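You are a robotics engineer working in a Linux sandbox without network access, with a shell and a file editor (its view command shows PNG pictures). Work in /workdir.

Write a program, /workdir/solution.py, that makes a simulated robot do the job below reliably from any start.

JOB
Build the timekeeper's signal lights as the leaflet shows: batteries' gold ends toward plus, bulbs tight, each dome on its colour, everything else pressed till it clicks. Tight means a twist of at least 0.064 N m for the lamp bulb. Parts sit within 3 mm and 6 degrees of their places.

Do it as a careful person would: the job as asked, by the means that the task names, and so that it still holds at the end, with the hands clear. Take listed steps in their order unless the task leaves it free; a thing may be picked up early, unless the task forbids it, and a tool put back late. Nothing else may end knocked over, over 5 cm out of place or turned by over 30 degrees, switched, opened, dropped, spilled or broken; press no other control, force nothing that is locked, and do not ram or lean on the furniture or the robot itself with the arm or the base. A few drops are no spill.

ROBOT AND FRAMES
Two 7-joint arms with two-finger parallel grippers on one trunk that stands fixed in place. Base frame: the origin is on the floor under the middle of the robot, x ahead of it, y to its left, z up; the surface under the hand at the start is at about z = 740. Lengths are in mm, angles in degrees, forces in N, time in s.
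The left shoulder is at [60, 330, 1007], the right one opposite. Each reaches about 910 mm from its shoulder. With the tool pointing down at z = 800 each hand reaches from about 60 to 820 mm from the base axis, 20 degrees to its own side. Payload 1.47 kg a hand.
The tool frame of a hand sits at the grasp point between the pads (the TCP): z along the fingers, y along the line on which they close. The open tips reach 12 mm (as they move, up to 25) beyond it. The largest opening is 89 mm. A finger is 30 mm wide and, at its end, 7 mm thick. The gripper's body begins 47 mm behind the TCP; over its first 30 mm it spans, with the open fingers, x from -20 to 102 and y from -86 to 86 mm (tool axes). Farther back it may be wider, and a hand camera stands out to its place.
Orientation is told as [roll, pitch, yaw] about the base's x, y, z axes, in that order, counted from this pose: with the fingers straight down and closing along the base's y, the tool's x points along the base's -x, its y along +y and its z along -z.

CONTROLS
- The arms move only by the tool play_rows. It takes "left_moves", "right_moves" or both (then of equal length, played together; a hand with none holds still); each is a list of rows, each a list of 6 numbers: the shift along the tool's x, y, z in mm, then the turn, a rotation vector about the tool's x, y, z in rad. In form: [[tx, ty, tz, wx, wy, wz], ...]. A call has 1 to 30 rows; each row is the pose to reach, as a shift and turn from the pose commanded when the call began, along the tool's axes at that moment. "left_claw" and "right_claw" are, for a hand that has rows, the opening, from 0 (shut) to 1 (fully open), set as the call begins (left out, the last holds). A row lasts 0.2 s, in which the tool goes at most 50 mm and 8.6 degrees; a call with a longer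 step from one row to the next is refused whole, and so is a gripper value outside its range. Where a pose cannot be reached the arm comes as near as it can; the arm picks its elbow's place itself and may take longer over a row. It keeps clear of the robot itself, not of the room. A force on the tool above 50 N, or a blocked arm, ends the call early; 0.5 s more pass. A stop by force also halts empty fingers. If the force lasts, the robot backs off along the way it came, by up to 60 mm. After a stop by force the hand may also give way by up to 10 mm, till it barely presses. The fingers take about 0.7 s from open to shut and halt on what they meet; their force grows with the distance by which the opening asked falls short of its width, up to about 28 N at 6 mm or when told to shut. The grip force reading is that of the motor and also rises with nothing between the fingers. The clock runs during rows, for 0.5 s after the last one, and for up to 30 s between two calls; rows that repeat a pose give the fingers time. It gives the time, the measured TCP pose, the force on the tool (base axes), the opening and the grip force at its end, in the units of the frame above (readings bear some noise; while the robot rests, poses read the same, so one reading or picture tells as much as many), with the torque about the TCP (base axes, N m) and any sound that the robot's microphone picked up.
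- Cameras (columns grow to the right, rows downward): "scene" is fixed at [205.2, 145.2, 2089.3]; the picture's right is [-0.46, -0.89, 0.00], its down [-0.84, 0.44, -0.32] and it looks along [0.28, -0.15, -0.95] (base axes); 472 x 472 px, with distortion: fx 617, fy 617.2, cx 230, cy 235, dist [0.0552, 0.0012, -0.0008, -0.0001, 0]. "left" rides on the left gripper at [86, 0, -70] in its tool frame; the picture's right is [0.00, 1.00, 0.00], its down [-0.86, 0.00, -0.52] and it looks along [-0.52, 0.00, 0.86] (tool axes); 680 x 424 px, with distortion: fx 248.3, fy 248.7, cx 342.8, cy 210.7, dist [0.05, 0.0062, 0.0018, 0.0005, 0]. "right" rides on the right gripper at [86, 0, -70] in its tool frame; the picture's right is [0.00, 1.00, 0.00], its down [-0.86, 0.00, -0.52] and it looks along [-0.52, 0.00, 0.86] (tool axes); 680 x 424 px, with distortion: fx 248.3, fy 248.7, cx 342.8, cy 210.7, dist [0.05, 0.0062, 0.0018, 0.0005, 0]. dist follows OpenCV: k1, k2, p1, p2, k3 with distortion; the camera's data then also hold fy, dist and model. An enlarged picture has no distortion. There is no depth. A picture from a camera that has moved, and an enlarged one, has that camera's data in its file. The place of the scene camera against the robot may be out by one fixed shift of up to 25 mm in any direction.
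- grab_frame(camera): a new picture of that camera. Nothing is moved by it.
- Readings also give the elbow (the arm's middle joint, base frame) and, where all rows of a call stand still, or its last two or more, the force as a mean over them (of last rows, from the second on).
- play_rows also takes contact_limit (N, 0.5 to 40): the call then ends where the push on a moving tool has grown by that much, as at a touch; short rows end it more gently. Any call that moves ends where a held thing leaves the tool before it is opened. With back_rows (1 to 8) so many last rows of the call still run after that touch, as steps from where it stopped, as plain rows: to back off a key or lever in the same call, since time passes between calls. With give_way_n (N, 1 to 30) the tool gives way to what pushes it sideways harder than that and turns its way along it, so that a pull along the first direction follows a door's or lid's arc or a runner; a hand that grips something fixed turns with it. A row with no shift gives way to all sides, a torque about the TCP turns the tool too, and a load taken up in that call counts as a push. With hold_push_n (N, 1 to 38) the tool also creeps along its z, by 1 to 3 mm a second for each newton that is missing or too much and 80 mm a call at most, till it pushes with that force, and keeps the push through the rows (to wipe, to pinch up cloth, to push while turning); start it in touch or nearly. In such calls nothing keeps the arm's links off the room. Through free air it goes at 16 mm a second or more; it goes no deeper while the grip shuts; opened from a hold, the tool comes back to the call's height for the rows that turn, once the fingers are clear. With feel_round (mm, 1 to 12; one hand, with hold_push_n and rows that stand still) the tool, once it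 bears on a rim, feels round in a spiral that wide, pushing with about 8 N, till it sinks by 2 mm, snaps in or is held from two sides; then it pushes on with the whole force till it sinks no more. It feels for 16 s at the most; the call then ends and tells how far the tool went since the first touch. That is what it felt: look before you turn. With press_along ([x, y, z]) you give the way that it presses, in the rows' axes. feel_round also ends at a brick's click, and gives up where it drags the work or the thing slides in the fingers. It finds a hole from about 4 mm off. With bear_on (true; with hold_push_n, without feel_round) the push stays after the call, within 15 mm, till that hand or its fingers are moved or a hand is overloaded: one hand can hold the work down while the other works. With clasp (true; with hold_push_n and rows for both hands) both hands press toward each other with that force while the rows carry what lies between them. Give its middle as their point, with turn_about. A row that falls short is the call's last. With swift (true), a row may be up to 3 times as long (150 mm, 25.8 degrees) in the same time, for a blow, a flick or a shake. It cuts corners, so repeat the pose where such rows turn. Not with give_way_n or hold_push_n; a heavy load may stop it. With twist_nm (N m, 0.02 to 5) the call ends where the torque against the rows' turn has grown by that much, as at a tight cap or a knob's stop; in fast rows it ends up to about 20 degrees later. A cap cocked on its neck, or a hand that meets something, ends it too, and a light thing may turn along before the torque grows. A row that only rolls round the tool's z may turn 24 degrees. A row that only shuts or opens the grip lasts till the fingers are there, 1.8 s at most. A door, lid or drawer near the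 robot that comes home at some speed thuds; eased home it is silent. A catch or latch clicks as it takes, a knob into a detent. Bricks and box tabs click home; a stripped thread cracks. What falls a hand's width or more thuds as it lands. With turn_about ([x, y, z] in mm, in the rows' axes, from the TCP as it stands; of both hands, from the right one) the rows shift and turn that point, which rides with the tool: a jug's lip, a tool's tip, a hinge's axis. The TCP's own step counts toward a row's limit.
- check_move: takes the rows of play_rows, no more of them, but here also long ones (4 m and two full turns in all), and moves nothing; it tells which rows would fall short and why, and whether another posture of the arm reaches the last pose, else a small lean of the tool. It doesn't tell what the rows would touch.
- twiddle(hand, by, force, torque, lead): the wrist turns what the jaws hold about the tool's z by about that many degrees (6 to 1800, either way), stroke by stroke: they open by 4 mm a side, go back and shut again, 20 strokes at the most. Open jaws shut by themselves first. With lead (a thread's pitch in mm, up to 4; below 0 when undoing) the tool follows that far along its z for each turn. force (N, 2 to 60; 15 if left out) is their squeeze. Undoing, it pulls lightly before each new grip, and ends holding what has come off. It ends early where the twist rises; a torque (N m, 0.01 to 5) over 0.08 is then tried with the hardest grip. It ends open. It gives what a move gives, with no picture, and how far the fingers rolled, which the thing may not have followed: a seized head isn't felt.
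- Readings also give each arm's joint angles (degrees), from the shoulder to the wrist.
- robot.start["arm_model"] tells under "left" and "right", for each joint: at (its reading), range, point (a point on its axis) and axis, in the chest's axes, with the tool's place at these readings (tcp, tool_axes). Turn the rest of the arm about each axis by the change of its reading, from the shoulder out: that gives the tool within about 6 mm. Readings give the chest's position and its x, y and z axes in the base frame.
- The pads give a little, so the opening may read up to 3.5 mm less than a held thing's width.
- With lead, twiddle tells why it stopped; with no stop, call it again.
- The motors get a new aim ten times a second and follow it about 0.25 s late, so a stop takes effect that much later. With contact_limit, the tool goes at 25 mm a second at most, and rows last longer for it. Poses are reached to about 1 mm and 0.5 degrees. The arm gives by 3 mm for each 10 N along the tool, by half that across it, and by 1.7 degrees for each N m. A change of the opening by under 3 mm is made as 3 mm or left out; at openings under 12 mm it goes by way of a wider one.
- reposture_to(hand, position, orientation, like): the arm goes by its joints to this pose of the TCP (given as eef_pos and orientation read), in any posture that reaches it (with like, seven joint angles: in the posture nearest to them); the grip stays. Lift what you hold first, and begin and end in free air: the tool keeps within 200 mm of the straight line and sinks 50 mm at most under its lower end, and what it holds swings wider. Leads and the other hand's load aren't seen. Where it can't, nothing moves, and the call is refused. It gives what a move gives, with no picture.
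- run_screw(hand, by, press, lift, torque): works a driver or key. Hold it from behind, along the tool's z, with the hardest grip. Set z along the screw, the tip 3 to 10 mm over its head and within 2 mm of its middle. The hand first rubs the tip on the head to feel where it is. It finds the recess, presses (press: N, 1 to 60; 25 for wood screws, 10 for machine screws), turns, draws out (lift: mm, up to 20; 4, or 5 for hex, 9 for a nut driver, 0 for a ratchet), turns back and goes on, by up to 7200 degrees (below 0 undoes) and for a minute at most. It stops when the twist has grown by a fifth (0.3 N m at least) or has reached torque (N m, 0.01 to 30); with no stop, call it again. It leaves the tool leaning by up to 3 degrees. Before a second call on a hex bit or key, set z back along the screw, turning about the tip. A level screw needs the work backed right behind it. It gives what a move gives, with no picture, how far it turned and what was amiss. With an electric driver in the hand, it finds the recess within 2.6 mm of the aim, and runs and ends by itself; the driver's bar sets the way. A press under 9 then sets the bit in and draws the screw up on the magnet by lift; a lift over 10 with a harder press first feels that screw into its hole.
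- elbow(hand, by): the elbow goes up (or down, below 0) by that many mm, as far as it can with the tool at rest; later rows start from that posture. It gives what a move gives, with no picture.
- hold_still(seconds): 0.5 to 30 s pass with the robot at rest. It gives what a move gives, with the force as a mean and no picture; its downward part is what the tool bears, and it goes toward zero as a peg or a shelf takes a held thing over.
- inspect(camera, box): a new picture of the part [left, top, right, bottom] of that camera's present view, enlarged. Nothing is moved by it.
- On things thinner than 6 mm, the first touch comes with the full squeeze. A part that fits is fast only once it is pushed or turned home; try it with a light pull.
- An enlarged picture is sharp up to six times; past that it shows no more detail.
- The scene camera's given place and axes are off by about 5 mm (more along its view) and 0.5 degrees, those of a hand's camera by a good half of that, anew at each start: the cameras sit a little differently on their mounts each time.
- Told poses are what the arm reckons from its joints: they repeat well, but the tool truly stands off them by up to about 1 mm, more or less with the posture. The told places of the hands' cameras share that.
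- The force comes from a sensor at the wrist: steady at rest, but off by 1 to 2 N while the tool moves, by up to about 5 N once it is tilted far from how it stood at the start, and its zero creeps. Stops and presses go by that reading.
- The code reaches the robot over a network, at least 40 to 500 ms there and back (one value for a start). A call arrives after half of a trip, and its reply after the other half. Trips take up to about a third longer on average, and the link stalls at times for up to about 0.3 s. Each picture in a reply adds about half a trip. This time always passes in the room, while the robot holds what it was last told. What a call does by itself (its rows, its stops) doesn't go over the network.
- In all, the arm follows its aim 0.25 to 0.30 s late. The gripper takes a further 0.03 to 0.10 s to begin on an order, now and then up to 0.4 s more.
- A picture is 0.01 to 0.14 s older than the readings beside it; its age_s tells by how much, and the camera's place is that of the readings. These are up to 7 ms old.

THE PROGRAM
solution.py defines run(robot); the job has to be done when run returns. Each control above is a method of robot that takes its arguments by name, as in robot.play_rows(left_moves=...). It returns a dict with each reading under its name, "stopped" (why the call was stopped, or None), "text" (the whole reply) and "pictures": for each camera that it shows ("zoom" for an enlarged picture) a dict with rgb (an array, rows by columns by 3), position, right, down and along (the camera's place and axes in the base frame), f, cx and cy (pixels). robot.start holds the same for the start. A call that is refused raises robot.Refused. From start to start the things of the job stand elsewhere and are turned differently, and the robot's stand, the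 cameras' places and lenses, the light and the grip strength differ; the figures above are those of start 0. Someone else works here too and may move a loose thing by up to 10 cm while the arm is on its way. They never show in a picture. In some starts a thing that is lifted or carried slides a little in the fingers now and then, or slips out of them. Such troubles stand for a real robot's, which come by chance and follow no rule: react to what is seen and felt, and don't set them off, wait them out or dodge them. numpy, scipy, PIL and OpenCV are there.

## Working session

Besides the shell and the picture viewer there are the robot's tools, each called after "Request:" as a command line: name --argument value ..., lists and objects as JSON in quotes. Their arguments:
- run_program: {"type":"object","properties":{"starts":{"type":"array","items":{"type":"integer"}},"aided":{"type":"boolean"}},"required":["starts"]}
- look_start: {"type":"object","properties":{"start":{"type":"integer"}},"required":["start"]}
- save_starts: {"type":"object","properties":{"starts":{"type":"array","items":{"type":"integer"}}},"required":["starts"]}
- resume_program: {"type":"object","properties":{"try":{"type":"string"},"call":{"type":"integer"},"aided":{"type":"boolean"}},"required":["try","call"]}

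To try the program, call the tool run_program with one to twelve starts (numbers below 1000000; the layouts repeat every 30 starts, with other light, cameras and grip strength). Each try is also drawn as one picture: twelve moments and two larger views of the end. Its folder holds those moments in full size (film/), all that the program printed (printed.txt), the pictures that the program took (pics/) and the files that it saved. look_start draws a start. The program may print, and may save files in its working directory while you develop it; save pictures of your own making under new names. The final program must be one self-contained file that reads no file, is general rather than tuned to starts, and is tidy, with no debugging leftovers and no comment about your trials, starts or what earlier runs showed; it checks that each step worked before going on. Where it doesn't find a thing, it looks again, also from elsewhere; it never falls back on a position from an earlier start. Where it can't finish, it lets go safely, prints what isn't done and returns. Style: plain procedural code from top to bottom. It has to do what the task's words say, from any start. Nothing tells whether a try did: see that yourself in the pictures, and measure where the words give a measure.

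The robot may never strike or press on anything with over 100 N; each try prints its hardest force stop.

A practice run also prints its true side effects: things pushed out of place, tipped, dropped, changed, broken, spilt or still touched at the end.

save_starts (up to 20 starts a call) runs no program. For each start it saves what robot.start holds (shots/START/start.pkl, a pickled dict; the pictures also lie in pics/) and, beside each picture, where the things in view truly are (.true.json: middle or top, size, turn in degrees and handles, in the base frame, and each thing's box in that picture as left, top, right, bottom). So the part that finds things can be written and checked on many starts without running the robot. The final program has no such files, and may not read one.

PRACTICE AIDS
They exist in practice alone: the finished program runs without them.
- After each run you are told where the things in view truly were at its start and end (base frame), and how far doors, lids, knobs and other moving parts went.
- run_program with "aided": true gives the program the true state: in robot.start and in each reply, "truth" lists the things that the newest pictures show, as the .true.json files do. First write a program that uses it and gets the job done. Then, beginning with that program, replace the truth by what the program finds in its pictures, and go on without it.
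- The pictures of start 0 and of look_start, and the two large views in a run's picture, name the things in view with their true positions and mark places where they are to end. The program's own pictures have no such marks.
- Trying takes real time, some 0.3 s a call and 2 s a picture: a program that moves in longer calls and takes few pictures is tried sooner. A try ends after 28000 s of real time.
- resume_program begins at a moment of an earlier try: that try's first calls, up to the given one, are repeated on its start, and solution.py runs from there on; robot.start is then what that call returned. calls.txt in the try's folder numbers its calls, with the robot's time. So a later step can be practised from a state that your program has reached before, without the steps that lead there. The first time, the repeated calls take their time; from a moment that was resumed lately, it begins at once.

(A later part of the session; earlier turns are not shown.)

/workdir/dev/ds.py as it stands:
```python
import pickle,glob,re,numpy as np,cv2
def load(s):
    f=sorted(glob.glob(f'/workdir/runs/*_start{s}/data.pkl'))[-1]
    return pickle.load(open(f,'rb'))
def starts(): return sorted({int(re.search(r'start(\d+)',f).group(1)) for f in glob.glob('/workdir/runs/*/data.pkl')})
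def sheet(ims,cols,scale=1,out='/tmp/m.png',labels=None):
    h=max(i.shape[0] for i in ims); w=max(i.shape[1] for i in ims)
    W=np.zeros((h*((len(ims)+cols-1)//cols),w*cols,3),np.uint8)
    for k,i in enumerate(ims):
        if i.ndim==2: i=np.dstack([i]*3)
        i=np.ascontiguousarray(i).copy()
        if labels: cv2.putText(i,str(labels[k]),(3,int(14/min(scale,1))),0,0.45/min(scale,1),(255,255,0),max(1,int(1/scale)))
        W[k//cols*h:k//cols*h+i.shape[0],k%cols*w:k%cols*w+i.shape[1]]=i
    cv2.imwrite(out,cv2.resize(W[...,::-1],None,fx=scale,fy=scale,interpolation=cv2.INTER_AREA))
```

```bash
cd /workdir; cat src/60_case* src/70_find* src/80_plan*
```

```text
# ---------------------------------------------------------------- finding the case

RINGS = [lathe((DECK, 31.7)) + [x, y, 0] for x, y in SOCKETS.values()]
CHART = np.stack(np.meshgrid(np.arange(150.0, 1050, 2), np.arange(-700.0, 700, 2), indexing="ij"), -1)


def charted(view, image, height):
    """A picture's values on a level plane over the table, in cells of 2 mm."""
    pixels = project(view, np.dstack([CHART, np.full(CHART.shape[:2], height)]))
    return sample(image * unhidden(view), pixels)


def ring_kernel(inner, outer):
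    radius = np.hypot(*np.mgrid[-40:41:2, -40:41:2])
    band = ((radius >= inner) & (radius <= outer)).astype(np.float32)
    return band / band.sum()


def find_case(views):
    """The case's rough pose, from where its three coloured rings line up; None if they do nowhere."""
    kernel = ring_kernel(27.5, 32) - ring_kernel(13, 24) * 0.7 - ring_kernel(35, 39) * 0.7
    scores = {colour: np.max([cv2.filter2D(charted(view, likeness(view, colour), DECK), -1, kernel) for view in views], 0)
              for colour in SOCKETS}
    best = 0.6, None
    for yaw in range(0, 360, 2):
        axes, total = turn(UP, yaw), 0
        for colour, (x, y) in SOCKETS.items():
            shift = np.round(axes[:2, :2] @ [x, y] / 2).astype(int)
            total = total + np.roll(scores[colour], -shift, (0, 1))
        if total.max() > best[0]:
            best = total.max(), (np.r_[CHART[np.unravel_index(total.argmax(), total.shape)], 0], axes)
    return best[1]


def fit_case(views, pose, reaches=(4, 2.5, 1.5, 1.2)):
    return fit_outline(views, pose, RINGS, "ring", (20, 20, 0.01, 0.001, 0.001, 5), reaches)


def calibrate(views):
    """Corrects the places of the hands' cameras so that all these views agree on the rings."""
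    sightings = []
    for view in views:
        pose, _, _ = fit_outline([view], world["case"], RINGS, "ring", (20, 20, 5, 0.001, 0.001, 5), (9, 6, 4, 2.5, 1.5))
        sightings.append((view,) + find_edges(view, pose, RINGS, "ring", 1.2, 150))

    def unpack(x):
        return nudged(world["case"], np.r_[x[:2], 0, 0, 0, x[2]], np.eye(3)), dict(zip(HANDS, x[4:16].reshape(2, 6)))

    def misses(x):
        case, mounts = unpack(x)
        rows = [x[4:16] / np.tile([3, 3, 3, 0.35, 0.35, 0.35], 2), x[3:4] / 0.3, x[16:] / 0.3]
        for (view, points, normals, edges, weights, scale), slack in zip(sightings, x[16:].reshape(-1, 3)):
            pixels = project(corrected(view, mounts[view["hand"]]), place(case, points) + slack)
            miss = np.sum((edges - pixels) * normals, 1) * scale - x[3]
            rows.append(weights * np.arctan(miss / 1.5) * 4)
        return np.concatenate(rows)

    fit = least_squares(misses, np.zeros(16 + 3 * len(views)), loss="soft_l1", f_scale=2)
    world["case"], mounts = unpack(fit.x)
    mount.update(mounts)
    return fit


# ---------------------------------------------------------------- finding the parts

ON_TABLE = (20, 20, 0.3, 0.3, 0.3, 20)
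PROPPED = (20, 20, 4, 6, 6, 20)


def resting(spot, heading, rest, level=TABLE):
    """The pose of a part that rests with its top leaning toward a heading."""
    return np.r_[spot[:2], level + rest[1]], turn(UP, heading) @ turn([0, 1, 0], rest[0])


def is_over_case(spot, margin=0.0):
    return bool((np.abs(place(invert(world["case"]), spot)[:2]) < np.array([130, 78]) + margin).all())


def gold_end_ahead(view, pose):
    """A battery's pose, turned end for end if need be."""
    ends = [sample(likeness(view, "amber") - likeness(view, "red"),
                   project(view, place(pose, lathe((end * 17, 9), (end * 20, 9))))).mean() for end in (1, -1)]
    return pose if ends[0] >= ends[1] or abs(pose[1][2, 2]) > 0.9 else (pose[0], pose[1] @ turn([1, 0, 0], 180))


def blobs_of(view, colour):
    """Masks of the patches of that colour, with their glints and holes filled."""
    pale = colour in ("white", "grey")
    mask = (likeness(view, colour) * unhidden(view) > (0.8 if pale else 0.5)).astype(np.uint8)
    glint = int((3 if pale else 6) * view["f"] / (view["pose"][0][2] - TABLE)) | 1
    mask = cv2.morphologyEx(mask, cv2.MORPH_OPEN, np.ones((3, 3)))
    mask = cv2.morphologyEx(mask, cv2.MORPH_CLOSE, cv2.getStructuringElement(cv2.MORPH_ELLIPSE, (glint, glint)))
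    for contour in cv2.findContours(mask, cv2.RETR_EXTERNAL, cv2.CHAIN_APPROX_SIMPLE)[0]:
        if cv2.contourArea(contour) > 150:
            yield cv2.drawContours(np.zeros(mask.shape, np.float32), [contour], -1, 1, -1)


def overlap(view, pose, pieces, blob):
    shape = silhouette(view, pose, pieces) * unhidden(view)
    common = float(np.vdot(shape, blob))
    return common / (shape.sum() + blob.sum() - common)


def middle_of(mask):
    moments = cv2.moments(mask)
    return np.array([moments["m10"], moments["m01"]]) / max(moments["m00"], 1)


def explain_blob(view, blob, kind, colour, level):
    """The resting part that best accounts for a patch: its score and its pose."""
    best, middle = (0.0, None), middle_of(blob)
    for pieces, rest in itertools.product(KINDS[kind]["outlines"], KINDS[kind]["rests"]):
        spot, guesses = on_level(view, middle, level + rest[1]), []
        if not 0.4 < silhouette(view, resting(spot, 0, rest, level), pieces).sum() / blob.sum() < 2.2:
            continue
        for heading in range(0, 360 if rest[0] else 180 if kind == "cover" else 1, 12):
            p, R = resting(spot, heading, rest, level)
            p += spot - on_level(view, middle_of(silhouette(view, (p, R), pieces) * unhidden(view)), spot[2])
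            guesses.append((overlap(view, (p, R), pieces, blob), heading, (p, R)))
        for share, _, pose in sorted(guesses, reverse=True)[:3]:
            if share > 0.5:
                pose, on_edge, seen = fit_outline([view], pose, pieces, colour, ON_TABLE)
                score = on_edge * overlap(view, pose, pieces, blob) * ramp(seen, 0.4, 0.9)
                if score > best[0]:
                    best = score, gold_end_ahead(view, pose) if kind == "battery" else pose
    return best


def find_reflectors(view, level):
    """Reflectors mirror the table, so they are found by their round rims. Gives scores and poses."""
    likeness(view, "metal")
    tones, height = view["tones"], level + 16
    field, usable = 0, cv2.erode(charted(view, 1.0, height), np.ones((3, 3))) > 0.99
    for tone, enough in ((tones["light"], 0.05), (tones["redness"] + tones["blueness"], 0.03)):
        slope = np.gradient(charted(view, cv2.GaussianBlur(tone, (0, 0), view["f"] / 500), height))
        slope = slope[0] + 1j * slope[1]
        field = field + slope ** 2 / (np.abs(slope) ** 2 + enough ** 2) * usable / 2
    across, along = np.mgrid[-40:41:2, -40:41:2]
    kernel = ring_kernel(19, 22) * np.exp(2j * np.arctan2(along, across))
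    score = cv2.filter2D(field.real, -1, kernel.real) + cv2.filter2D(field.imag, -1, kernel.imag)
    found = []
    for cell in np.argwhere((score == cv2.dilate(score, np.ones((15, 15)))) & (score > 0.14)):
        pose, on_edge, seen = fit_outline([view], resting(CHART[tuple(cell)], 0, (0, 8), level),
                                          KINDS["reflector"]["outlines"][0], "metal", ON_TABLE, (2.5, 1.5, 1.2))
        inside = project(view, place(pose, lathe((8, 5), (8, 10), (8, 15))))
        painted = sum(sample(likeness(view, colour), inside).mean() for colour in ("red and gold", "green", "wood"))
        found.append((on_edge * seen * ramp(-painted, -0.6, -0.2) * ramp(score[tuple(cell)], 0, 0.3), pose))
    return found


def sight(view, sorts, level=TABLE):
    """The parts of these kinds and colours that a picture shows resting at that level, each with a score."""
    found = []
    for kind, colour in sorts:
        fits = (find_reflectors(view, level) if kind == "reflector" else
                [explain_blob(view, blob, kind, colour, level) for blob in blobs_of(view, colour)])
        for score, pose in fits:
            if score < (0.48 if kind == "reflector" else 0.3) or is_over_case(pose[0]) != (level == DECK):
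                continue
            shape = silhouette(view, pose, KINDS[kind]["outlines"][0])
            band = (cv2.dilate(shape, np.ones((15, 15))) - cv2.dilate(shape, np.ones((5, 5)))) * unhidden(view)
            ground = np.vdot(band, likeness(view, "table") + likeness(view, "wood") * (kind == "battery")) / band.sum()
            if level == DECK or ground > 0.25:
                found.append(dict(kind=kind, colour=colour, pose=pose, score=score))
    return sorted(found, key=lambda part: -part["score"])


def agreed(sightings):
    """Merges sightings from several pictures, the best supported first, one for each place."""
    for part in sightings:
        part["support"] = sum(other["score"] ** 2 for other in sightings
                              if (other["kind"], other["colour"]) == (part["kind"], part["colour"])
                              and np.linalg.norm(other["pose"][0] - part["pose"][0]) < 9)
    merged = []
    for part in sorted(sightings, key=lambda part: -part["support"] - part["score"]):
        if all(np.linalg.norm((other["pose"][0] - part["pose"][0])[:2]) > 24 for other in merged):
            merged.append(part)
    return merged


def patches(mask, close, clear):
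    """Outlines in mm of the patches of a chart, with gaps and specks of these sizes taken out."""
    mask = cv2.morphologyEx(mask.astype(np.uint8), cv2.MORPH_CLOSE, np.ones((close // 2 | 1,) * 2))
    mask = cv2.morphologyEx(mask, cv2.MORPH_OPEN, np.ones((clear // 2 | 1,) * 2))
    return [CHART[contour[:, 0, 1], contour[:, 0, 0]].astype(np.float32)
            for contour in cv2.findContours(mask, cv2.RETR_EXTERNAL, cv2.CHAIN_APPROX_NONE)[0]]


def find_obstacles(views):
    """Charts the bare table and notes what else stands on it: wooden holders, the leaflet's stand, cloth."""
    def share(colour, height):
        return (sum(charted(view, likeness(view, colour), height) for view in views)
                / np.maximum(sum(charted(view, 1.0, height) for view in views), 0.5))

    def standing(patch, height):
        middle, size, angle = cv2.minAreaRect(patch)
        return block((np.r_[middle, TABLE + height / 2], turn(UP, angle)), (size[0] / 2 + 2, size[1] / 2 + 2, height / 2))

    world["bare"] = np.max([charted(view, likeness(view, "table"), TABLE) for view in views], 0) > 0.6
    seen = np.max([charted(view, 1.0, TABLE) for view in views], 0)
    world["blocks"] = []
    for patch in patches(share("wood", TABLE + 12) > 0.4, 16, 20):
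        length = max(cv2.minAreaRect(patch)[1])
        if length < 220:
            world["blocks"].append(standing(patch, 20 if length > 145 else 10))
    for patch in patches(share("blue", TABLE + 20) > 0.4, 16, 50):
        if not is_over_case(np.r_[patch.mean(0), 0], 30) and abs(patch[:, 1].mean()) > 450:
            world["blocks"].append(standing(patch, 70))
    hidden = (seen > 0.9) & ~world["bare"] & (np.abs(CHART[..., 1]) < 540) & (CHART[..., 0] > 600)
    known = case_blocks() + [piece for part in world["parts"] for piece in part_blocks(part)] + world["blocks"]
    hidden &= distance_to(np.dstack([CHART, np.full(hidden.shape, TABLE + 15)]), known) > 10
    sheets = [patch for patch in patches(hidden, 10, 30) if np.ptp(patch[:, 1]) > 200]
    if sheets:
        hull = cv2.convexHull(max(sheets, key=cv2.contourArea))
        corners = cv2.approxPolyDP(hull, 7, True)[:, 0]
        ends = np.stack([corners, np.roll(corners, -1, 0)], 1)
        start, end = ends[np.argmax(ends[:, 0, 1] - ends[:, 1, 1])]
        axes = turn(UP, heading_of(end - start) + 90) @ turn([0, 1, 0], 35)
        middle = np.r_[(start + end) / 2, TABLE] + axes @ [90, 0, 162]
        world["blocks"].append(block((middle, axes), (94, np.linalg.norm(end - start) / 2 + 12, 166)))


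# ---------------------------------------------------------------- planning grips

PITCHED = np.array([tilted(0, pitch) for pitch in range(-165, 181, 15)])
RELAY_COST = 45


def width_of(part):
    return 2 * KINDS[part["kind"]]["half"][1]


def grip_openings(part):
    """The opening on the part, and the one at which the fingers come and go."""
    return width_of(part), width_of(part) + 14


def rolls_of(part):
    """The turns about its own axis that leave a part looking the same."""
    return np.arange(0, 360, 180 if part["kind"] == "cover" else 15)


def ways_to_lay(part):
    return KINDS[part["kind"]]["rests"][:1 if part["kind"] == "battery" else None]


def way_off(R):
    """For tool axes: the steepest way up that does not sweep the open fingers across what lies between them."""
    return unit(UP - R[..., 1] * R[..., 2:, 1])


def room_for_hand(p, R, openings, blocks):
    """For rows of tool poses: the clearance beyond the least that the pads and the rest of the hand need."""
    spare = np.inf
    for opening in openings:
        pieces = hand_pieces(opening)
        spare = np.minimum(spare, clearance(p, R, np.vstack(pieces[:2]), blocks) - 2)
        spare = np.minimum(spare, clearance(p, R, np.vstack(pieces[2:]), blocks) - 7)
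    return spare


def pose_costs(hand, p, R, spare):
    """What speaks against each tool pose: tight room, and a strained arm there or just above."""
    costs = np.where(spare >= 0, np.maximum(6 - spare, 0) * 2, np.inf)
    for height in (0, 60):
        rows = np.isfinite(costs)
        if rows.any():
            costs[rows] += inverse(hand, p[rows] + way_off(R[rows]) * height, R[rows])[1] / 2
    return costs


def grip_options(part, pose, lean_cost, hands=HANDS):
    """Tries every grip on a part that has this pose.

    A grip is a pitch of the tool against the part and a seat of the pads on it; a roll about the part's axis is free.
    Gives for each hand the least cost of each grip, and the tool's places and axes that have it.
    """
    kind = KINDS[part["kind"]]
    seats = [(over, shift, 3 * rank + abs(shift) * 0.7) for rank, over in enumerate(kind["over"])
             for shift in ((0, -7, 7) if rank else (0,))]
    offsets = np.array([[shift, 0, tip_length(width_of(part)) - over] for over, shift, _ in seats])
    R = np.repeat((pose[1] @ turn(UP, rolls_of(part)) @ PITCHED[:, None])[:, None], len(seats), 1)
    p = place(pose, [0, 0, kind["grip"]]) - (R @ offsets[:, None, :, None])[..., 0]
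    lean, bank = angle_between(R[..., 2], -UP), np.abs(angle_between(R[..., 1], UP) - 90)
    plain = lean * lean_cost + bank * 0.8 + np.array(seats)[:, 2:]
    rows = (lean < 66) & (bank < 33)
    spare = room_for_hand(p[rows], R[rows], grip_openings(part), obstacles(part))
    options = {}
    for hand in hands:
        costs = np.full(rows.shape, np.inf)
        costs[rows] = plain[rows] + pose_costs(hand, p[rows], R[rows], spare)
        best = (*np.indices(rows.shape[:2]), costs.argmin(2))
        options[hand] = costs[best].ravel(), p[best].reshape(-1, 3), R[best].reshape(-1, 3, 3)
    return options


def best_transfer(takes, gives):
    """The cheapest hand and grip for two sets of options: the cost, the hand, and the tool's two poses."""
    plans = []
    for hand in gives:
        (take, *start), (give, *end) = takes[hand], gives[hand]
        grip = np.argmin(take + give)
        plans.append(dict(cost=take[grip] + give[grip], hand=hand, take=(start[0][grip], start[1][grip]),
                          give=(end[0][grip], end[1][grip])))
    return min(plans, key=lambda plan: plan["cost"])


def free_spots(part):
    """Bare places for putting a part down, within easy reach of both hands or of one."""
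    bare = cv2.distanceTransform(world["bare"].astype(np.uint8), cv2.DIST_L2, 5)[::5, ::5] * 2
    spots = np.dstack([CHART[::5, ::5], np.full(bare.shape, TABLE + 15)])
    room = np.minimum(bare, np.min([distance_to(spots + UP * 500, [block((raised(b, 500)), *b[2:])])
                                    for b in obstacles(part)], 0))
    room -= max(KINDS[part["kind"]]["half"])
    strain = [np.maximum(np.abs(np.linalg.norm((spots - arm[hand]["points"][0])[..., :2], axis=2) - 500) - 110, 0)
              for hand in HANDS]
    chosen = []
    for cost in (strain[0] + strain[1], strain[0], strain[1]):
        cost = cost * 0.3 + np.maximum(75 - room, 0) + 0.02 * np.linalg.norm(spots - part["pose"][0], axis=2)
        cost[room < 12] = np.inf
        for spot in chosen:
            cost[np.linalg.norm(spots - spot, axis=2) < 100] = np.inf
        if np.isfinite(cost.min()):
            chosen.append(spots[np.unravel_index(cost.argmin(), cost.shape)])
    return chosen


def plan_relay(part, takes, gives):
    """Plans to lay a part down where and how it can best be taken to its seat."""
    best = dict(cost=np.inf)
    for spot, rest in itertools.product(free_spots(part), ways_to_lay(part)):
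        for heading in range(0, 360 if rest[0] else 180 if part["kind"] == "cover" else 1, 45):
            pose = resting(spot, heading, rest)
            there = grip_options(part, pose, 0.3)
            plan = best_transfer(takes, there)
            plan["cost"] += RELAY_COST + min(best_transfer(there, gives)["cost"], 400)
            if plan["cost"] < best["cost"]:
                best = dict(plan, goal=pose, to_seat=False)
    return best


def plan_transfer(part, seat, relays=None):
    """Plans a part's way to its seat, or failing that to a better place on the table."""
    takes, gives = grip_options(part, part["pose"], 0.3), grip_options(part, seat, 0.5)
    plan = dict(best_transfer(takes, gives), goal=seat, to_seat=True)
    if relays is not None and plan["cost"] > (RELAY_COST + 45) * (1 + relays):
        plan = min(plan, plan_relay(part, takes, gives), key=lambda plan: plan["cost"])
    return plan


def plan_from_above(point, openings, part, most_lean):
    """A hand and a tool pose, as upright as the reach allows, with the TCP at a point on a seated part."""
    plans = []
    for hand in HANDS:
        outward = unit((point - arm[hand]["points"][0]) * [1, 1, 0])
        trials = list(itertools.product(np.linspace(0, most_lean, 5), range(0, 360, 15)))
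        R = np.array([turn(np.cross(outward, UP), lean) @ tilted(heading, 0) for lean, heading in trials])
        p = np.tile(point, (len(R), 1))
        costs = pose_costs(hand, p, R, room_for_hand(p, R, openings, obstacles(part)))
        costs += np.array(trials)[:, 0] * 40 / most_lean + 8 * (hand != link["working"])
        costs += 0.03 * angle_between(R[:, :, 0], aim[hand][1][:, 0])
        plans.append((costs.min(), hand, (point, R[costs.argmin()])))
    cost, hand, pose = min(plans, key=lambda plan: plan[:2])
    if not np.isfinite(cost):
        raise Setback("no hand can reach the %s from above" % part["kind"])
    return hand, pose


def seat_pose(kind, spot):
    """Where a part sits in the end; a battery has its gold end toward the plus signs."""
    return compose(world["case"], (np.array(spot, float), turn([0, 1, 0], 90 if kind == "battery" else 0)))
```

```bash
cd /workdir; cat src/90_job*
```

```text
# ---------------------------------------------------------------- keeping track of things

SORTS = list(dict.fromkeys(step[:2] for step in STEPS))
HOVER = {"battery": 32, "cover": 42, "cap": 26, "reflector": 32, "bulb": 32, "dome": 70}


def set_case(pose):
    world["case"] = np.r_[pose[0][:2], 0], turn(UP, heading_of(pose[1][:, 0]))
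    for part in world["parts"]:
        if part["seat"]:
            part["pose"] = seat_pose(part["kind"], part["seat"])


def loose_parts(kind, colour):
    return [part for part in world["parts"] if (part["kind"], part["colour"]) == (kind, colour) and not part["seat"]]


def chart_table(views):
    """Notes the loose parts and the obstacles that these pictures show."""
    world["parts"] = [part for part in world["parts"] if part["seat"]]
    for level in (TABLE, DECK):
        missing = [step[:2] for step in STEPS]
        for part in world["parts"]:
            missing.remove((part["kind"], part["colour"]))
        sorts = list(dict.fromkeys(missing))
        for part in agreed([part for view in views for part in sight(view, sorts, level)]):
            apart = all(np.linalg.norm(other["pose"][0] - part["pose"][0]) > 15 for other in world["parts"])
            if (part["kind"], part["colour"]) in missing and apart:
                missing.remove((part["kind"], part["colour"]))
                world["parts"].append(dict(part, seat=None))
    find_obstacles(views)


def survey(shift=0.0):
    """Pictures of the whole table from above."""
    views, axes = [], tilted(0, 16)
    for hand, side in (("right", -1), ("left", 1)):
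        for x in (420, 590, 760):
            travel(hand, (np.array([x - shift / 2, (230 - shift) * side, 1160]) - axes @ CAMERA_AT, axes))
            views.append(enlarged(hand, [124, 0, 560, 272]))
    return views


def ring_views(hand):
    """Pictures of the rings with the hand turned three ways."""
    rings = place(world["case"], [[x, y, DECK] for x, y in SOCKETS.values()])
    outward, views = unit((rings[1] - arm[hand]["points"][0]) * [1, 1, 0]), []
    for side, distance, slants in ((-80, 190, (-12, 0)), (0, 260, (0, 12, 24)), (80, 190, (-12, 0))):
        headings = heading_of(outward) + side + np.array([-20, 0, 20])
        for nearer in (0, 60, 120):
            try:
                go_to_view(rings[1] - outward * nearer, [hand], distance, headings, slants)
            except Setback:
                continue
            views.append(picture_of(hand, rings, 40))
            break
    return views


def get_bearings():
    """Finds the case, calibrates the cameras on it and charts the table."""
    for hand in HANDS[::-1]:
        park(hand)
    views = []
    for shift in (0, 110, -90):
        views += survey(shift)
        world["case"] = find_case(views)
        if world["case"]:
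            break
    else:
        raise Setback("the case is nowhere to be seen")
    chart_table(views)
    calibrate(ring_views("left") + ring_views("right"))
    chart_table([corrected(view, mount[view["hand"]]) for view in views])


def chart_again(shift):
    views = survey(shift)
    update_case(views)
    chart_table(views)
    world["stale"] = False


def update_case(views):
    """Fits the case to its rings; searches the pictures for it if they are not where they were. Tells how it went."""
    for view in views:
        in_sight = [(part["pose"], part) for part in world["parts"] if part["seat"]]
        in_sight += [(compose(view["tool"], pose), part) for part, pose in held.values()]
        for pose, part in in_sight:
            cover = cv2.dilate(silhouette(view, pose, KINDS[part["kind"]]["outlines"][0]), np.ones((5, 5)))
            view["unhidden"] = unhidden(view) * (1 - cover)
    pose, on_edge, seen = fit_outline(views, world["case"], RINGS, "ring", (5, 5, 0.5, 0.001, 0.001, 0.7), (5, 3, 2, 1.2))
    if on_edge < 0.6 or seen * len(views) < 0.12:
        rough = find_case(views)
        pose, on_edge, seen = fit_case(views, rough, (7, 4, 2.5, 1.5, 1.2)) if rough else (None, 0, 0)
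        if on_edge < 0.6 or seen * len(views) < 0.4:
            return False
    set_case(pose)
    return True


def look_at_case(hand):
    rings = place(world["case"], [[x, y, DECK] for x, y in SOCKETS.values()])
    return update_case([picture_of(hand, rings, 40)])


def freedom_of(part):
    """A part beside a holder or on the case may be propped up."""
    middle = part["pose"][0][None] + UP * 100
    near = distance_to(middle, [(b[0] + UP * 100, *b[1:]) for b in world["blocks"]]) < max(KINDS[part["kind"]]["half"])
    return PROPPED if (near and part["kind"] == "battery") or is_over_case(middle[0], 5) else ON_TABLE


def locate(part):
    """Takes a close look at a loose part from above. Gives the picture."""
    for _ in range(3):
        hand = go_to_view(part["pose"][0], part=part)
        view = picture_of(hand, part["pose"][0], 55 + max(KINDS[part["kind"]]["half"]))
        level = DECK if is_over_case(part["pose"][0]) else TABLE
        others = [other for other in world["parts"] if other is not part]
        found = [seen for seen in sight(view, [(part["kind"], part["colour"])], level)
                 if all(np.linalg.norm(other["pose"][0] - seen["pose"][0]) > 15 for other in others)]
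        if not found:
            break
        moved, part["pose"] = min(((np.linalg.norm(seen["pose"][0] - part["pose"][0]), seen["pose"]) for seen in found),
                                  key=lambda pair: pair[0])
        if moved < 30:
            part["pose"] = fit_part([view], part, part["pose"], freedom_of(part), reaches=(3, 2, 1.2))[0]
            return view
    world["stale"] = True
    raise Setback("the %s is not where it was" % part["kind"])


# ---------------------------------------------------------------- taking and placing

def is_gripping(hand, part):
    return -5 < reading[hand + "_opening"] - width_of(part) < 4


def part_picture(hand, part, pose, margin=14):
    corners = lattice((-1, 1), (-1, 1), (-1, 1)) * KINDS[part["kind"]]["half"]
    return picture_of(hand, place(pose, corners), margin)


def take(part, plan, top_view):
    """Takes a part up with the planned grip, after a last look at it between the open fingers."""
    hand, (p, R) = plan["hand"], plan["take"]
    grip = compose(invert(part["pose"]), (p, R))
    set_opening(hand, grip_openings(part)[1] + 6)
    travel(hand, (p + way_off(R) * 50, R))
    views = [top_view, part_picture(hand, part, part["pose"])]
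    freedom = np.minimum(freedom_of(part), (3, 3, 4, 6, 6, 3))
    pose, on_edge, _ = fit_part(views, part, part["pose"], freedom, reaches=(3, 2, 1.5))
    if fit_part(views[1:], part, pose, (1, 1, 1, 0.3, 0.3, 1), reaches=(2, 1.2))[1] < 0.35:
        raise Setback("the %s is not between the fingers" % part["kind"])
    part["pose"] = pose
    p, R = compose(pose, grip)
    move(hand, (p + way_off(R) * 40, R), opening=grip_openings(part)[1], rest=2)
    stopped = move(hand, (p, R), step=4, contact_limit=6)
    if stopped and not is_at(hand, (p, R), 2.5):
        world["stale"] = True
        raise Setback("the fingers met something beside the %s" % part["kind"])
    play(hand, [aim[hand]] * 4, 0)
    if not is_gripping(hand, part):
        raise Setback("the fingers did not close on the %s" % part["kind"])
    pose_in_hand = compose(invert(tool_pose(hand)), pose)
    pose_in_hand[0][1] = 0
    held[hand] = part, pose_in_hand
    move(hand, raised(aim[hand], 50), step=12)


def look_in_hand(hand):
    """Measures how the held part sits between the fingers."""
    part, pose = held[hand]
    if not is_gripping(hand, part):
        raise Setback("the %s has slipped out" % part["kind"])
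    tool = tool_pose(hand)
    view = part_picture(hand, part, compose(tool, pose))
    view["unhidden"] = cv2.erode(np.ones(view["rgb"].shape[:2], np.float32), np.ones((7, 7)), borderValue=0)
    fits = [fit_part([view], part, compose(tool, pose), (1.5, 1, 1.5, 0.7, 1.5, 0.7), reaches=(3, 2, 1.2, 1.2), axes=tool[1])]
    if fits[0][1] < 0.8:
        for pitch in (0, -20, 20):
            start = nudged(compose(tool, pose), np.array([0, 0, 0, 0, pitch, 0]), tool[1])
            slid, on_edge, seen = fit_part([view], part, start, (8, 1, 8, 1.5, 15, 1.5), reaches=(9, 6, 4, 2.5, 1.5, 1.2),
                                           axes=tool[1])
            fits.append((slid, on_edge - 0.1, seen))
    found, on_edge, _ = max(fits, key=lambda fit: fit[1])
    if on_edge < 0.35:
        raise Setback("the %s does not show clearly in the hand" % part["kind"])
    held[hand] = part, compose(invert(tool), found)


def tool_for(hand, goal, axes):
    """The tool pose, nearest to these axes, that puts the held part at its goal."""
    part, pose = held[hand]
    carried = axes @ pose[1]
    if part["kind"] == "cover":
        wanted = goal[1] @ turn(UP, 0 if carried[:, 0] @ goal[1][:, 0] > 0 else 180)
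    else:
        wanted = Rotation.align_vectors([goal[1][:, 2]], [carried[:, 2]])[0].as_matrix() @ carried
    return compose((goal[0], wanted), invert(pose))


def let_go(hand):
    """Opens the fingers and draws them off upward."""
    part, pose = held.pop(hand)
    part["pose"] = compose(tool_pose(hand), pose)
    play(hand, [raised(aim[hand], 0.3)] * 4, grip_openings(part)[1])
    p, R = aim[hand]
    move(hand, (p + way_off(R) * 45, R), step=10)


def lay_down(hand, goal, axes):
    part = held[hand][0]
    travel(hand, raised(tool_for(hand, goal, axes), 40))
    look_in_hand(hand)
    move(hand, raised(tool_for(hand, goal, axes), 10), step=10)
    move(hand, raised(tool_for(hand, goal, axes), -4), step=1.2, contact_limit=4)
    let_go(hand)
    part["pose"] = goal


def height_over(hand, goal):
    return (compose(tool_pose(hand), held[hand][1])[0] - goal[0])[2]


def downward(hand):
    return (aim[hand][1].T @ -UP).tolist()


def line_up(hand, spot, axes):
    """Brings the held part over its seat, by pictures of both. Gives the tool's pose with the part seated."""
    kind = held[hand][0]["kind"]
    for _ in range(2):
        look_in_hand(hand)
        if not look_at_case(hand):
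            world["stale"] = True
            raise Setback("the case's rings are not where they were")
        p, R = tool_for(hand, seat_pose(kind, spot), axes)
        if (room_for_hand(p[None] + UP, R[None], grip_openings(held[hand][0])[:1], obstacles())[0] < -2.5
                or rotation_between(R, axes) > 45):
            raise Setback("the %s sits too badly in the fingers" % kind)
        if np.linalg.norm((p - aim[hand][0])[:2]) > 15 or rotation_between(R, aim[hand][1]) > 10:
            travel(hand, raised((p, R), HOVER[kind] + 45))
        move(hand, raised((p, R), HOVER[kind]), step=10, rest=2)
    return p, R


def set_in_seat(hand, spot, axes):
    """Lowers the held part into its seat and lets go once it bears there."""
    part = held[hand][0]
    kind = part["kind"]
    rests_at = {"battery": 9.5, "bulb": 9}.get(kind, 3.5)
    travel(hand, raised(tool_for(hand, seat_pose(kind, spot), axes), HOVER[kind] + 45))
    for _ in range(2):
        seated = line_up(hand, spot, axes)
        goal = seat_pose(kind, spot)
        bears = move(hand, raised(seated, -6), step=(HOVER[kind] + 6) / 24, contact_limit=5)
        if not is_gripping(hand, part):
            raise Setback("the %s has slipped out" % kind)
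        if height_over(hand, goal) > rests_at:
            play(hand, [aim[hand]] * 5, hold_push_n=12, feel_round=4, press_along=downward(hand))
        if bears and height_over(hand, goal) <= rests_at:
            let_go(hand)
            part.update(seat=spot, pose=goal)
            return
        move(hand, raised(aim[hand], HOVER[kind] + 20 - height_over(hand, goal)), step=10)
    raise Setback("the %s does not go into its seat" % kind)


def bring(kind, colour, spot):
    """Takes a loose part of that kind to its seat, by way of the table if it needs another grip."""
    parts = loose_parts(kind, colour)
    if not parts:
        world["stale"] = True
        raise Setback("no loose %s is to be seen" % kind)
    part = parts[0]
    if len(parts) > 1:
        part = min(parts, key=lambda part: plan_transfer(part, seat_pose(kind, spot))["cost"])
    for relays in range(4):
        top_view = locate(part)
        plan = plan_transfer(part, seat_pose(kind, spot), relays)
        if not np.isfinite(plan["cost"]):
            break
        take(part, plan, top_view)
        if plan["to_seat"]:
            set_in_seat(plan["hand"], spot, plan["give"][1])
            return part
        lay_down(plan["hand"], plan["goal"], plan["give"][1])
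    raise Setback("no grip takes the %s to its seat" % kind)


# ---------------------------------------------------------------- fastening

def shows_in_seat(hand, part):
    look_at_case(hand)
    seat = part["pose"]
    view = part_picture(hand, part, seat)
    if part["kind"] == "dome":
        ring = silhouette(view, seat, [lathe((-33.5, 34))])
        view["unhidden"] = unhidden(view) * (1 - ring)
    pose, on_edge, _ = fit_part([view], part, raised(seat, 2), (3, 3, 2, 2, 2, 2))
    off = pose[0] - seat[0]
    return (on_edge > 0.35 and np.linalg.norm(off[:2]) < 4.5 and off[2] < 11
            and angle_between(pose[1][:, 2], seat[1][:, 2]) < 14)


def check_in_seat(hand, part):
    """Looks whether a part stands in its seat, and once more from elsewhere before it counts as loose again."""
    if shows_in_seat(hand, part):
        return
    if not shows_in_seat(go_to_view(part["pose"][0], part=part), part):
        part["seat"], world["stale"] = None, True
    raise Setback("the %s did not show in its seat" % part["kind"])


def press_home(part):
    """Presses on a part's top with the shut finger tips, till it clicks."""
    height = KINDS[part["kind"]]["half"][1 if part["kind"] == "battery" else 2] + tip_length(0)
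    hand, pose = plan_from_above(raised(part["pose"], height)[0], [0], part, 16)
    set_opening(hand, 70)
    travel(hand, raised(pose, 50))
    check_in_seat(hand, part)
    pose = raised(part["pose"], height)[0] + pose[1] @ [0, 0, -tip_length(0)] - UP * tip_length(0), pose[1]
    move(hand, raised(pose, 16), opening=0, step=8, rest=3)
    move(hand, raised(pose, -3), step=1.6, contact_limit=5)
    for force in (20, 38, 38):
        if not world["clicks"]:
            play(hand, [aim[hand]] * 9, hold_push_n=force, give_way_n=2, press_along=downward(hand))
    play(hand, [aim[hand]] * 8, hold_push_n=1, give_way_n=2, press_along=downward(hand))
    move(hand, raised(aim[hand], 40), step=10)
    aim[hand] = tool_pose(hand)
    if not world["clicks"]:
        raise Setback("the %s did not click" % part["kind"])


def resisting_twist(hand):
    """Grips the bulb, turns it on by a few degrees and gives the torque with which it resists."""
    p, R = aim[hand]
    play(hand, [(p, R)] * 4, 0)
    before = np.array(reading[hand + "_ft_torque"])
    play(hand, [(p, R @ turn(UP, 1.5))] + [(p, R @ turn(UP, 3))] * 3)
    twist = (before - reading[hand + "_ft_torque"]) @ R[:, 2]
    play(hand, [aim[hand]] * 4, 42)
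    return twist


def screw_tight(part):
    """Grips the standing bulb from above and turns it till the twist is well past what counts as tight."""
    height = KINDS["bulb"]["grip"] + 13
    hand, pose = plan_from_above(raised(part["pose"], height)[0], (28, 42), part, 4)
    set_opening(hand, 60)
    travel(hand, raised(pose, 50))
    check_in_seat(hand, part)
    pose = raised(part["pose"], height)[0], pose[1]
    move(hand, raised(pose, 30), opening=40, step=10, rest=2)
    if move(hand, pose, step=4, contact_limit=6):
        raise Setback("the fingers met something beside the bulb")
    tight = False
    for _ in range(3):
        if not tight:
            reply = call("twiddle", hand=hand, by=900, force=15, torque=0.08, lead=2.5)
            aim[hand] = tool_pose(hand)
            tight = "torque asked" in str(reply["stopped"]) and resisting_twist(hand) >= 0.08
    move(hand, raised(aim[hand], 45), step=10)
    if not tight:
        raise Setback("the bulb did not come tight")


def recover():
    """After a setback: puts down what is still held and lifts the hand clear."""
    hand = link["working"]
    if hand is None:
        return
    aim[hand] = tool_pose(hand)
    if hand in held and not is_gripping(hand, held[hand][0]):
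        del held[hand]
        world["stale"] = True
    if hand not in held and reading[hand + "_finger_force"] > 5 and reading[hand + "_opening"] > 5:
        set_opening(hand, min(reading[hand + "_opening"] + 12, FULL_OPENING))
    move(hand, raised(aim[hand], max(10, 900 - aim[hand][0][2])), step=12)
    if hand in held:
        put_aside(hand)


def put_aside(hand):
    """Lays the held part on a free place of the table, as near to a way that it rests as the grip allows."""
    part, pose = held[hand]
    goals = [resting(spot, heading, rest) for spot in free_spots(part) for rest in ways_to_lay(part)
             for heading in range(0, 360, 45)]
    tools = [compose((goal[0], goal[1] @ turn(UP, roll)), invert(pose)) for goal in goals for roll in rolls_of(part)]
    p, R = (np.array(x) for x in zip(*tools))
    drop = np.maximum(1 - room_for_hand(p, R, grip_openings(part), []), 0)
    p += UP * drop[:, None]
    lean = angle_between(R[:, :, 2], -UP)
    spare = np.where(lean < 80, room_for_hand(p, R, grip_openings(part), obstacles()), -1)
    costs = pose_costs(hand, p, R, spare) + 0.4 * lean + 40 * np.abs(R[:, 2, 1]) + 4 * drop
    best = costs.argmin()
    if not np.isfinite(costs[best]):
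        raise Setback("there is no place to lay the %s down" % part["kind"])
    travel(hand, raised((p[best], R[best]), 40))
    move(hand, raised(aim[hand], -55), step=2.3, contact_limit=4)
    let_go(hand)
    part["pose"] = goals[best // len(rolls_of(part))]


def carry_out(kind, colour, spot):
    """One step of the leaflet, tried again after setbacks."""
    world["mishaps"] = []
    for attempt in range(10):
        try:
            if attempt:
                recover()
            if world["stale"]:
                chart_again((0, 110, -90)[attempt // 2 % 3])
            part = next((part for part in world["parts"] if part["seat"] == spot), None)
            if part is None:
                world["clicks"] = 0
                part = bring(kind, colour, spot)
            if kind == "bulb":
                screw_tight(part)
            elif kind == "reflector":
                check_in_seat(link["working"], part)
            else:
                press_home(part)
            return
        except (Setback, link["robot"].Refused) as trouble:
            print("Setback:", trouble)
            world["mishaps"].append(link["goal"])
    raise Setback("the %s could not be fitted" % kind)


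def run(robot):
    begin(robot)
    left_to_do = list(STEPS)
    try:
        get_bearings()
        while left_to_do:
            carry_out(*left_to_do[0])
            del left_to_do[0]
    except (Setback, robot.Refused) as trouble:
        print("Stopped:", trouble)
        print("Not done:", ", ".join(step[0] for step in left_to_do))
    try:
        recover()
        park(link["working"])
    except (Setback, robot.Refused) as trouble:
        print("The hand could not be parked:", trouble)
```

```bash
cd /workdir; cat dev/hook.py; cat dev/off0.py dev/vv.py dev/t_hand.py
```

```text
# ======================= dev hook (not part of the final program)
import pickle, time, os, sys, copy, traceback
np.set_printoptions(precision=1, suppress=True, linewidth=200)
DEV = dict(n=0, truth=[], t0=time.time(), shots=[], step=0, clock=0)
_log = open('log.txt', 'w')
def LOG(*a):
    print(*a, file=_log, flush=True)
NAMES = {'battery': 'battery', 'cover': 'cover', 'cap': 'cap', 'reflector': 'reflector', 'bulb': 'bulb', 'dome': 'dome'}
def _true(part, pose):
    c = [t for t in DEV['truth'] if t['name'].split()[-1] == part['kind']]
    if not c: return None
    return min(c, key=lambda t: np.linalg.norm(pose[0] - t['centre']))
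def _cmp(part, pose):
    t = _true(part, pose)
    return '' if t is None else 'est-true %s tilt %s' % (pose[0] - t['centre'], t.get('tilt'))
_call = call
def call(control, **a):
    who = [f.name for f in traceback.extract_stack()[:-1] if f.name[0] != '_' and f.name not in ('call', 'play', 'move', 'wrapped', 'run', 'carry_out', 'glide', 'reposture')][-2:]
    try:
        r = _call(control, **a)
    except link['robot'].Refused as e:
        LOG('  #%d+ %s REFUSED %s' % (DEV['n'], control, str(e)[:150]), a if control == 'reposture_to' else ''); raise
    DEV['n'] += 1
    if r.get('truth') is not None and r.get('pictures'): DEV['truth'] = r['truth']
    DEV['clock'] = r.get('clock', DEV['clock'])
    if control != 'inspect':
        h = a.get('hand') or ('left' if 'left_moves' in a else 'right')
        extra = [l[:110] for l in r['text'].split('\n') if l.startswith(('heard', 'stopped', 'the ', 'fingers', 'strokes')) or 'reach' in l]
        opts = {k: v for k, v in a.items() if k in ('hold_push_n', 'contact_limit', 'feel_round')}
        LOG('  #%d %.0fs %s %s %s %s F%s op %.1f %s %s J%s' % (DEV['n'], DEV['clock'], '/'.join(who), control[:4], h[0], np.array(reading[h + '_eef_pos']), np.array(reading[h + '_ft_force']), reading[h + '_opening'], opts or '', extra or '', ','.join('%d' % x for x in reading[h + '_joint angles'])))
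        if 'thud' in r['text'] or 'crack' in r['text'] or 'passed its limit' in r['text']: print('  [%d] %s %s' % (DEV['n'], who[-1], extra))
    return r
def _bare(v):
    return dict({k: v[k] for k in ('hand', 'told', 'tool', 'opening', 'f', 'centre', 'pose')}, png=cv2.imencode('.png', v['rgb'])[1])
_enl = enlarged
def enlarged(hand, box):
    v = _enl(hand, box)
    who = [f.name for f in traceback.extract_stack()[:-1] if f.name not in ('wrapped', 'picture_of', 'part_picture')]
    pickle.dump(dict(view=_bare(v), who=who[-1], by=who[-2], n=DEV['n'], truth=DEV['truth'], held=held, parts=world['parts'], case=world['case'], part=DEV.get('part'), step=DEV['step']), open('v%04d.pkl' % DEV['n'], 'wb'))
    return v
def _wrap(name, before=None, after=None):
    f = globals()[name]
    def wrapped(*a, **k):
        b = before(*a, **k) if before else None
        r = f(*a, **k)
        if after: after(r, b, *a, **k)
        return r
    globals()[name] = wrapped
def _fit_after(r, b, views, part, pose, freedom, **k):
    LOG('    fit %s %s d%s rot %.1f edge %.2f seen %.2f %s' % (traceback.extract_stack()[-3].name, part['kind'], (r[0][0] - pose[0]) @ k.get('axes', np.eye(3)), angle_between(r[0][1][:, 2], pose[1][:, 2]), r[1], r[2], _cmp(part, r[0])))
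_wrap('fit_part', None, _fit_after)
def _case_after(r, b, views):
    t = [t for t in DEV['truth'] if t['name'] == 'signal case']
    LOG('    case ok=%s d%s dyaw %.2f' % (r, (world['case'][0] - b[0])[:2], heading_of(b[1].T @ world['case'][1][:, 0])), (world['case'][0] - t[0]['centre'])[:2] if t else '')
_wrap('update_case', lambda views: world['case'], _case_after)
def _plan_after(r, b, part, seat, relays=None):
    if relays is not None: LOG('  PLAN', part['kind'], part['pose'][0], 'cost %.0f' % r['cost'], r['hand'], 'to_seat', r['to_seat'], 'lean %.0f/%.0f' % (angle_between(r['take'][1][:, 2], -UP), angle_between(r['give'][1][:, 2], -UP)), r['goal'][0])
_wrap('plan_transfer', None, _plan_after)
_wrap('height_over', None, lambda r, b, hand, goal: LOG('    height over %.1f' % r))
_wrap('resisting_twist', None, lambda r, b, hand: LOG('    twist %.2f' % r))
_wrap('locate', lambda part: DEV.update(part=part))
_wrap('check_in_seat', lambda hand, part: DEV.update(part=part))
_wrap('chart_table', None, lambda r, b, views: LOG('  CHART', [(p['kind'][:3], p['pose'][0][:2].round().tolist(), round(p['score'], 2)) for p in world['parts'] if not p['seat']]))
_wrap('calibrate', None, lambda r, b, views: LOG('  CAL', len(views), mount))
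def _step_before(kind, colour, spot):
    DEV['step'] = STEPS.index((kind, colour, spot))
    LOG('STEP', DEV['step'], kind, colour, 'call', DEV['n'], 'real %.0f' % (time.time() - DEV['t0']))
    pickle.dump(dict(world=world, held=held, aim=aim, arm=arm, mount=mount, reading=reading, working=link['working'], n=DEV['n'], lens={h: {k: link['lens'][h][k] for k in ('f', 'cx', 'cy', 'rgb')} for h in HANDS}), open('state%d.pkl' % DEV['step'], 'wb'))
_wrap('carry_out', _step_before)
_print = print
def print(*a, **k):
    if 'file' not in k:
        _print('[%d/%d]' % (DEV['step'], DEV['n']), *a); _print('!!!', *a, file=_log, flush=True)
    else: _print(*a, **k)
_run = run
def run(robot):
    if 'RESUME' in globals():
        st = pickle.load(open('/workdir/runs/%s/state%d.pkl' % RESUME[:2], 'rb'))
        for k in ('world', 'held', 'aim', 'arm', 'mount', 'reading'): globals()[k].update(st[k])
        link.update(robot=robot, lens=st['lens'], working=st['working'], goal=None); DEV['n'] = st['n']
        for step in STEPS[RESUME[1]:RESUME[2]]: carry_out(*step)
    else: _run(robot)
    print('end clock %.0f real %.0f' % (DEV['clock'], time.time() - DEV['t0']))
import glob,pickle,time,sys
sys.path.insert(0,'/workdir/dev')
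for _f in sorted(glob.glob('/workdir/src/[1-9]*.py')): pass
_src=''.join(open(f).read() for f in sorted(glob.glob('/workdir/src/[1-9]*.py')))
open('/tmp/_sol.py','w').write(_src)
exec(compile(_src,'/tmp/_sol.py','exec'))
from ds import *
np.set_printoptions(precision=2,suppress=True,linewidth=190)
NAMES={'thick battery':'battery','battery cover':'cover','button cap':'cap','lamp reflector':'reflector','lamp bulb':'bulb','green dome':'dome','amber dome':'dome','red dome':'dome'}
def true_pose(t):
    k=NAMES[t['name']]; c=np.array(t['centre'],float); y=t['yaw']
    if k=='battery': R=turn(UP,y)@turn([0,1,0],90-t['tilt'])
    elif k in('bulb','dome') and t['tilt']>0: R=turn(UP,y)@turn([0,1,0],-t['tilt'])
    else: R=turn(UP,y)
    return c,R
def true_case(T):
    c=[t for t in T if t['name']=='signal case'][0]
    return (np.array(c['centre'][:2]+[0.]),turn(UP,c['yaw']))
def calibrated(s):
    d=load(s); case,m=pickle.load(open('/workdir/dev/cal.pkl','rb'))[s]
    for x in d['data']: x['view']=corrected(x['view'],m[x['view']['hand']])
    world['case']=case; mount.update(m)
    return d
COL={'thick battery':'red and gold','battery cover':'white','button cap':'white','lamp reflector':'grey','lamp bulb':'grey','green dome':'green','amber dome':'amber','red dome':'red'}
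def draw(v,pose,pieces,colour,reach=1.5,up=1,crop=None,base=None):
    im=cv2.resize(v['rgb'] if base is None else base,None,fx=up,fy=up,interpolation=cv2.INTER_LINEAR).copy()
    pts,n,e,w,sc=find_edges(v,pose,pieces,colour,reach)
    U=lambda p:tuple(int(x) for x in np.round((p+.5)*up-.5))
    for p,q,k in zip(project(v,place(pose,pts)),e,w):
        cv2.circle(im,U(q),1,(255,255,0) if k>.5 else(255,0,255),-1); cv2.circle(im,U(p),0,(0,0,255),-1)
    if crop:
        c=np.array(U(project(v,pose[0]))); h=crop*up//2; im=np.pad(im,((h,h),(h,h),(0,0)))
        c=np.clip(c,0,[im.shape[1]-2*h,im.shape[0]-2*h]); im=im[c[1]:c[1]+2*h,c[0]:c[0]+2*h]
    return im
exec(open('/workdir/dev/off0.py').read())
def loadv(run,n):
    d=pickle.load(open('/workdir/runs/%s/v%04d.pkl'%(run,n),'rb')); v=d['view']
    v['rgb']=cv2.imdecode(v['png'],1); return d
def label(im,t):
    im=np.ascontiguousarray(im); cv2.putText(im,t,(3,14),0,0.5,(255,255,0),1); return im
def montage(ims,cols,path='/tmp/m.png',w=None):
    if w: ims=[cv2.resize(i,(w,int(w*ims[0].shape[0]/ims[0].shape[1])),interpolation=cv2.INTER_AREA) for i in ims]
    ims=list(ims)
    while len(ims)%cols: ims.append(ims[0]*0)
    cv2.imwrite(path,np.vstack([np.hstack(ims[i:i+cols]) for i in range(0,len(ims),cols)])[...,::-1])
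if __name__=='__main__':
    ims=[]
    for a in sys.argv[3:]:
        r,n=a.split(':'); 
        if '_' not in r: r=sys.argv[1]+'_start'+r
        d=loadv(r,int(n)); ims.append(label(cv2.resize(d['view']['rgb'],(453,283),interpolation=cv2.INTER_AREA),a+' '+d['who']+'/'+d['by']))
    montage(ims,int(sys.argv[2]))
__name__='x'
exec(open('/workdir/dev/vv.py').read())
def hand_views(pats):
    out=[]
    for pat in pats:
        for f in sorted(glob.glob('/workdir/runs/%s/v*.pkl'%pat)):
            d=pickle.load(open(f,'rb'))
            if d['who']=='look_in_hand': out.append((f.split('/')[-2],d['n']))
    return out
def truth_of(d):
    v=d['view']; part,pose=d['held'][v['hand']]; p=compose(v['tool'],pose)
    c=[t for t in d['truth'] if t['name'].split()[-1]==part['kind']]
    return min(c,key=lambda t:np.linalg.norm(p[0]-t['centre'])) if c else None
if len(sys.argv)>1:
  last=None
  for r,n in hand_views(sys.argv[1:]):
    d=loadv(r,n); v=d['view']; part,pose=d['held'][v['hand']]; t=truth_of(d)
    if last and last[0]==r and n-last[1]<=5: last=(r,n); continue
    last=(r,n)
    if t is None: continue
    p=compose(v['tool'],pose); e=np.array(t['centre'])-p[0]
    tl=angle_between(p[1][:,2],UP); tl=abs(90-tl) if part['kind']=='battery' else tl
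    if np.linalg.norm(e)>2.5 or abs(tl-t['tilt'])>2.5: print(r,n,part['kind'],'world',e.round(1),'tool',(e@v['tool'][1]).round(1),'tilt %.0f/%d'%(tl,t['tilt']),'lean %.0f'%angle_between(v['tool'][1][:,2],-UP))
```

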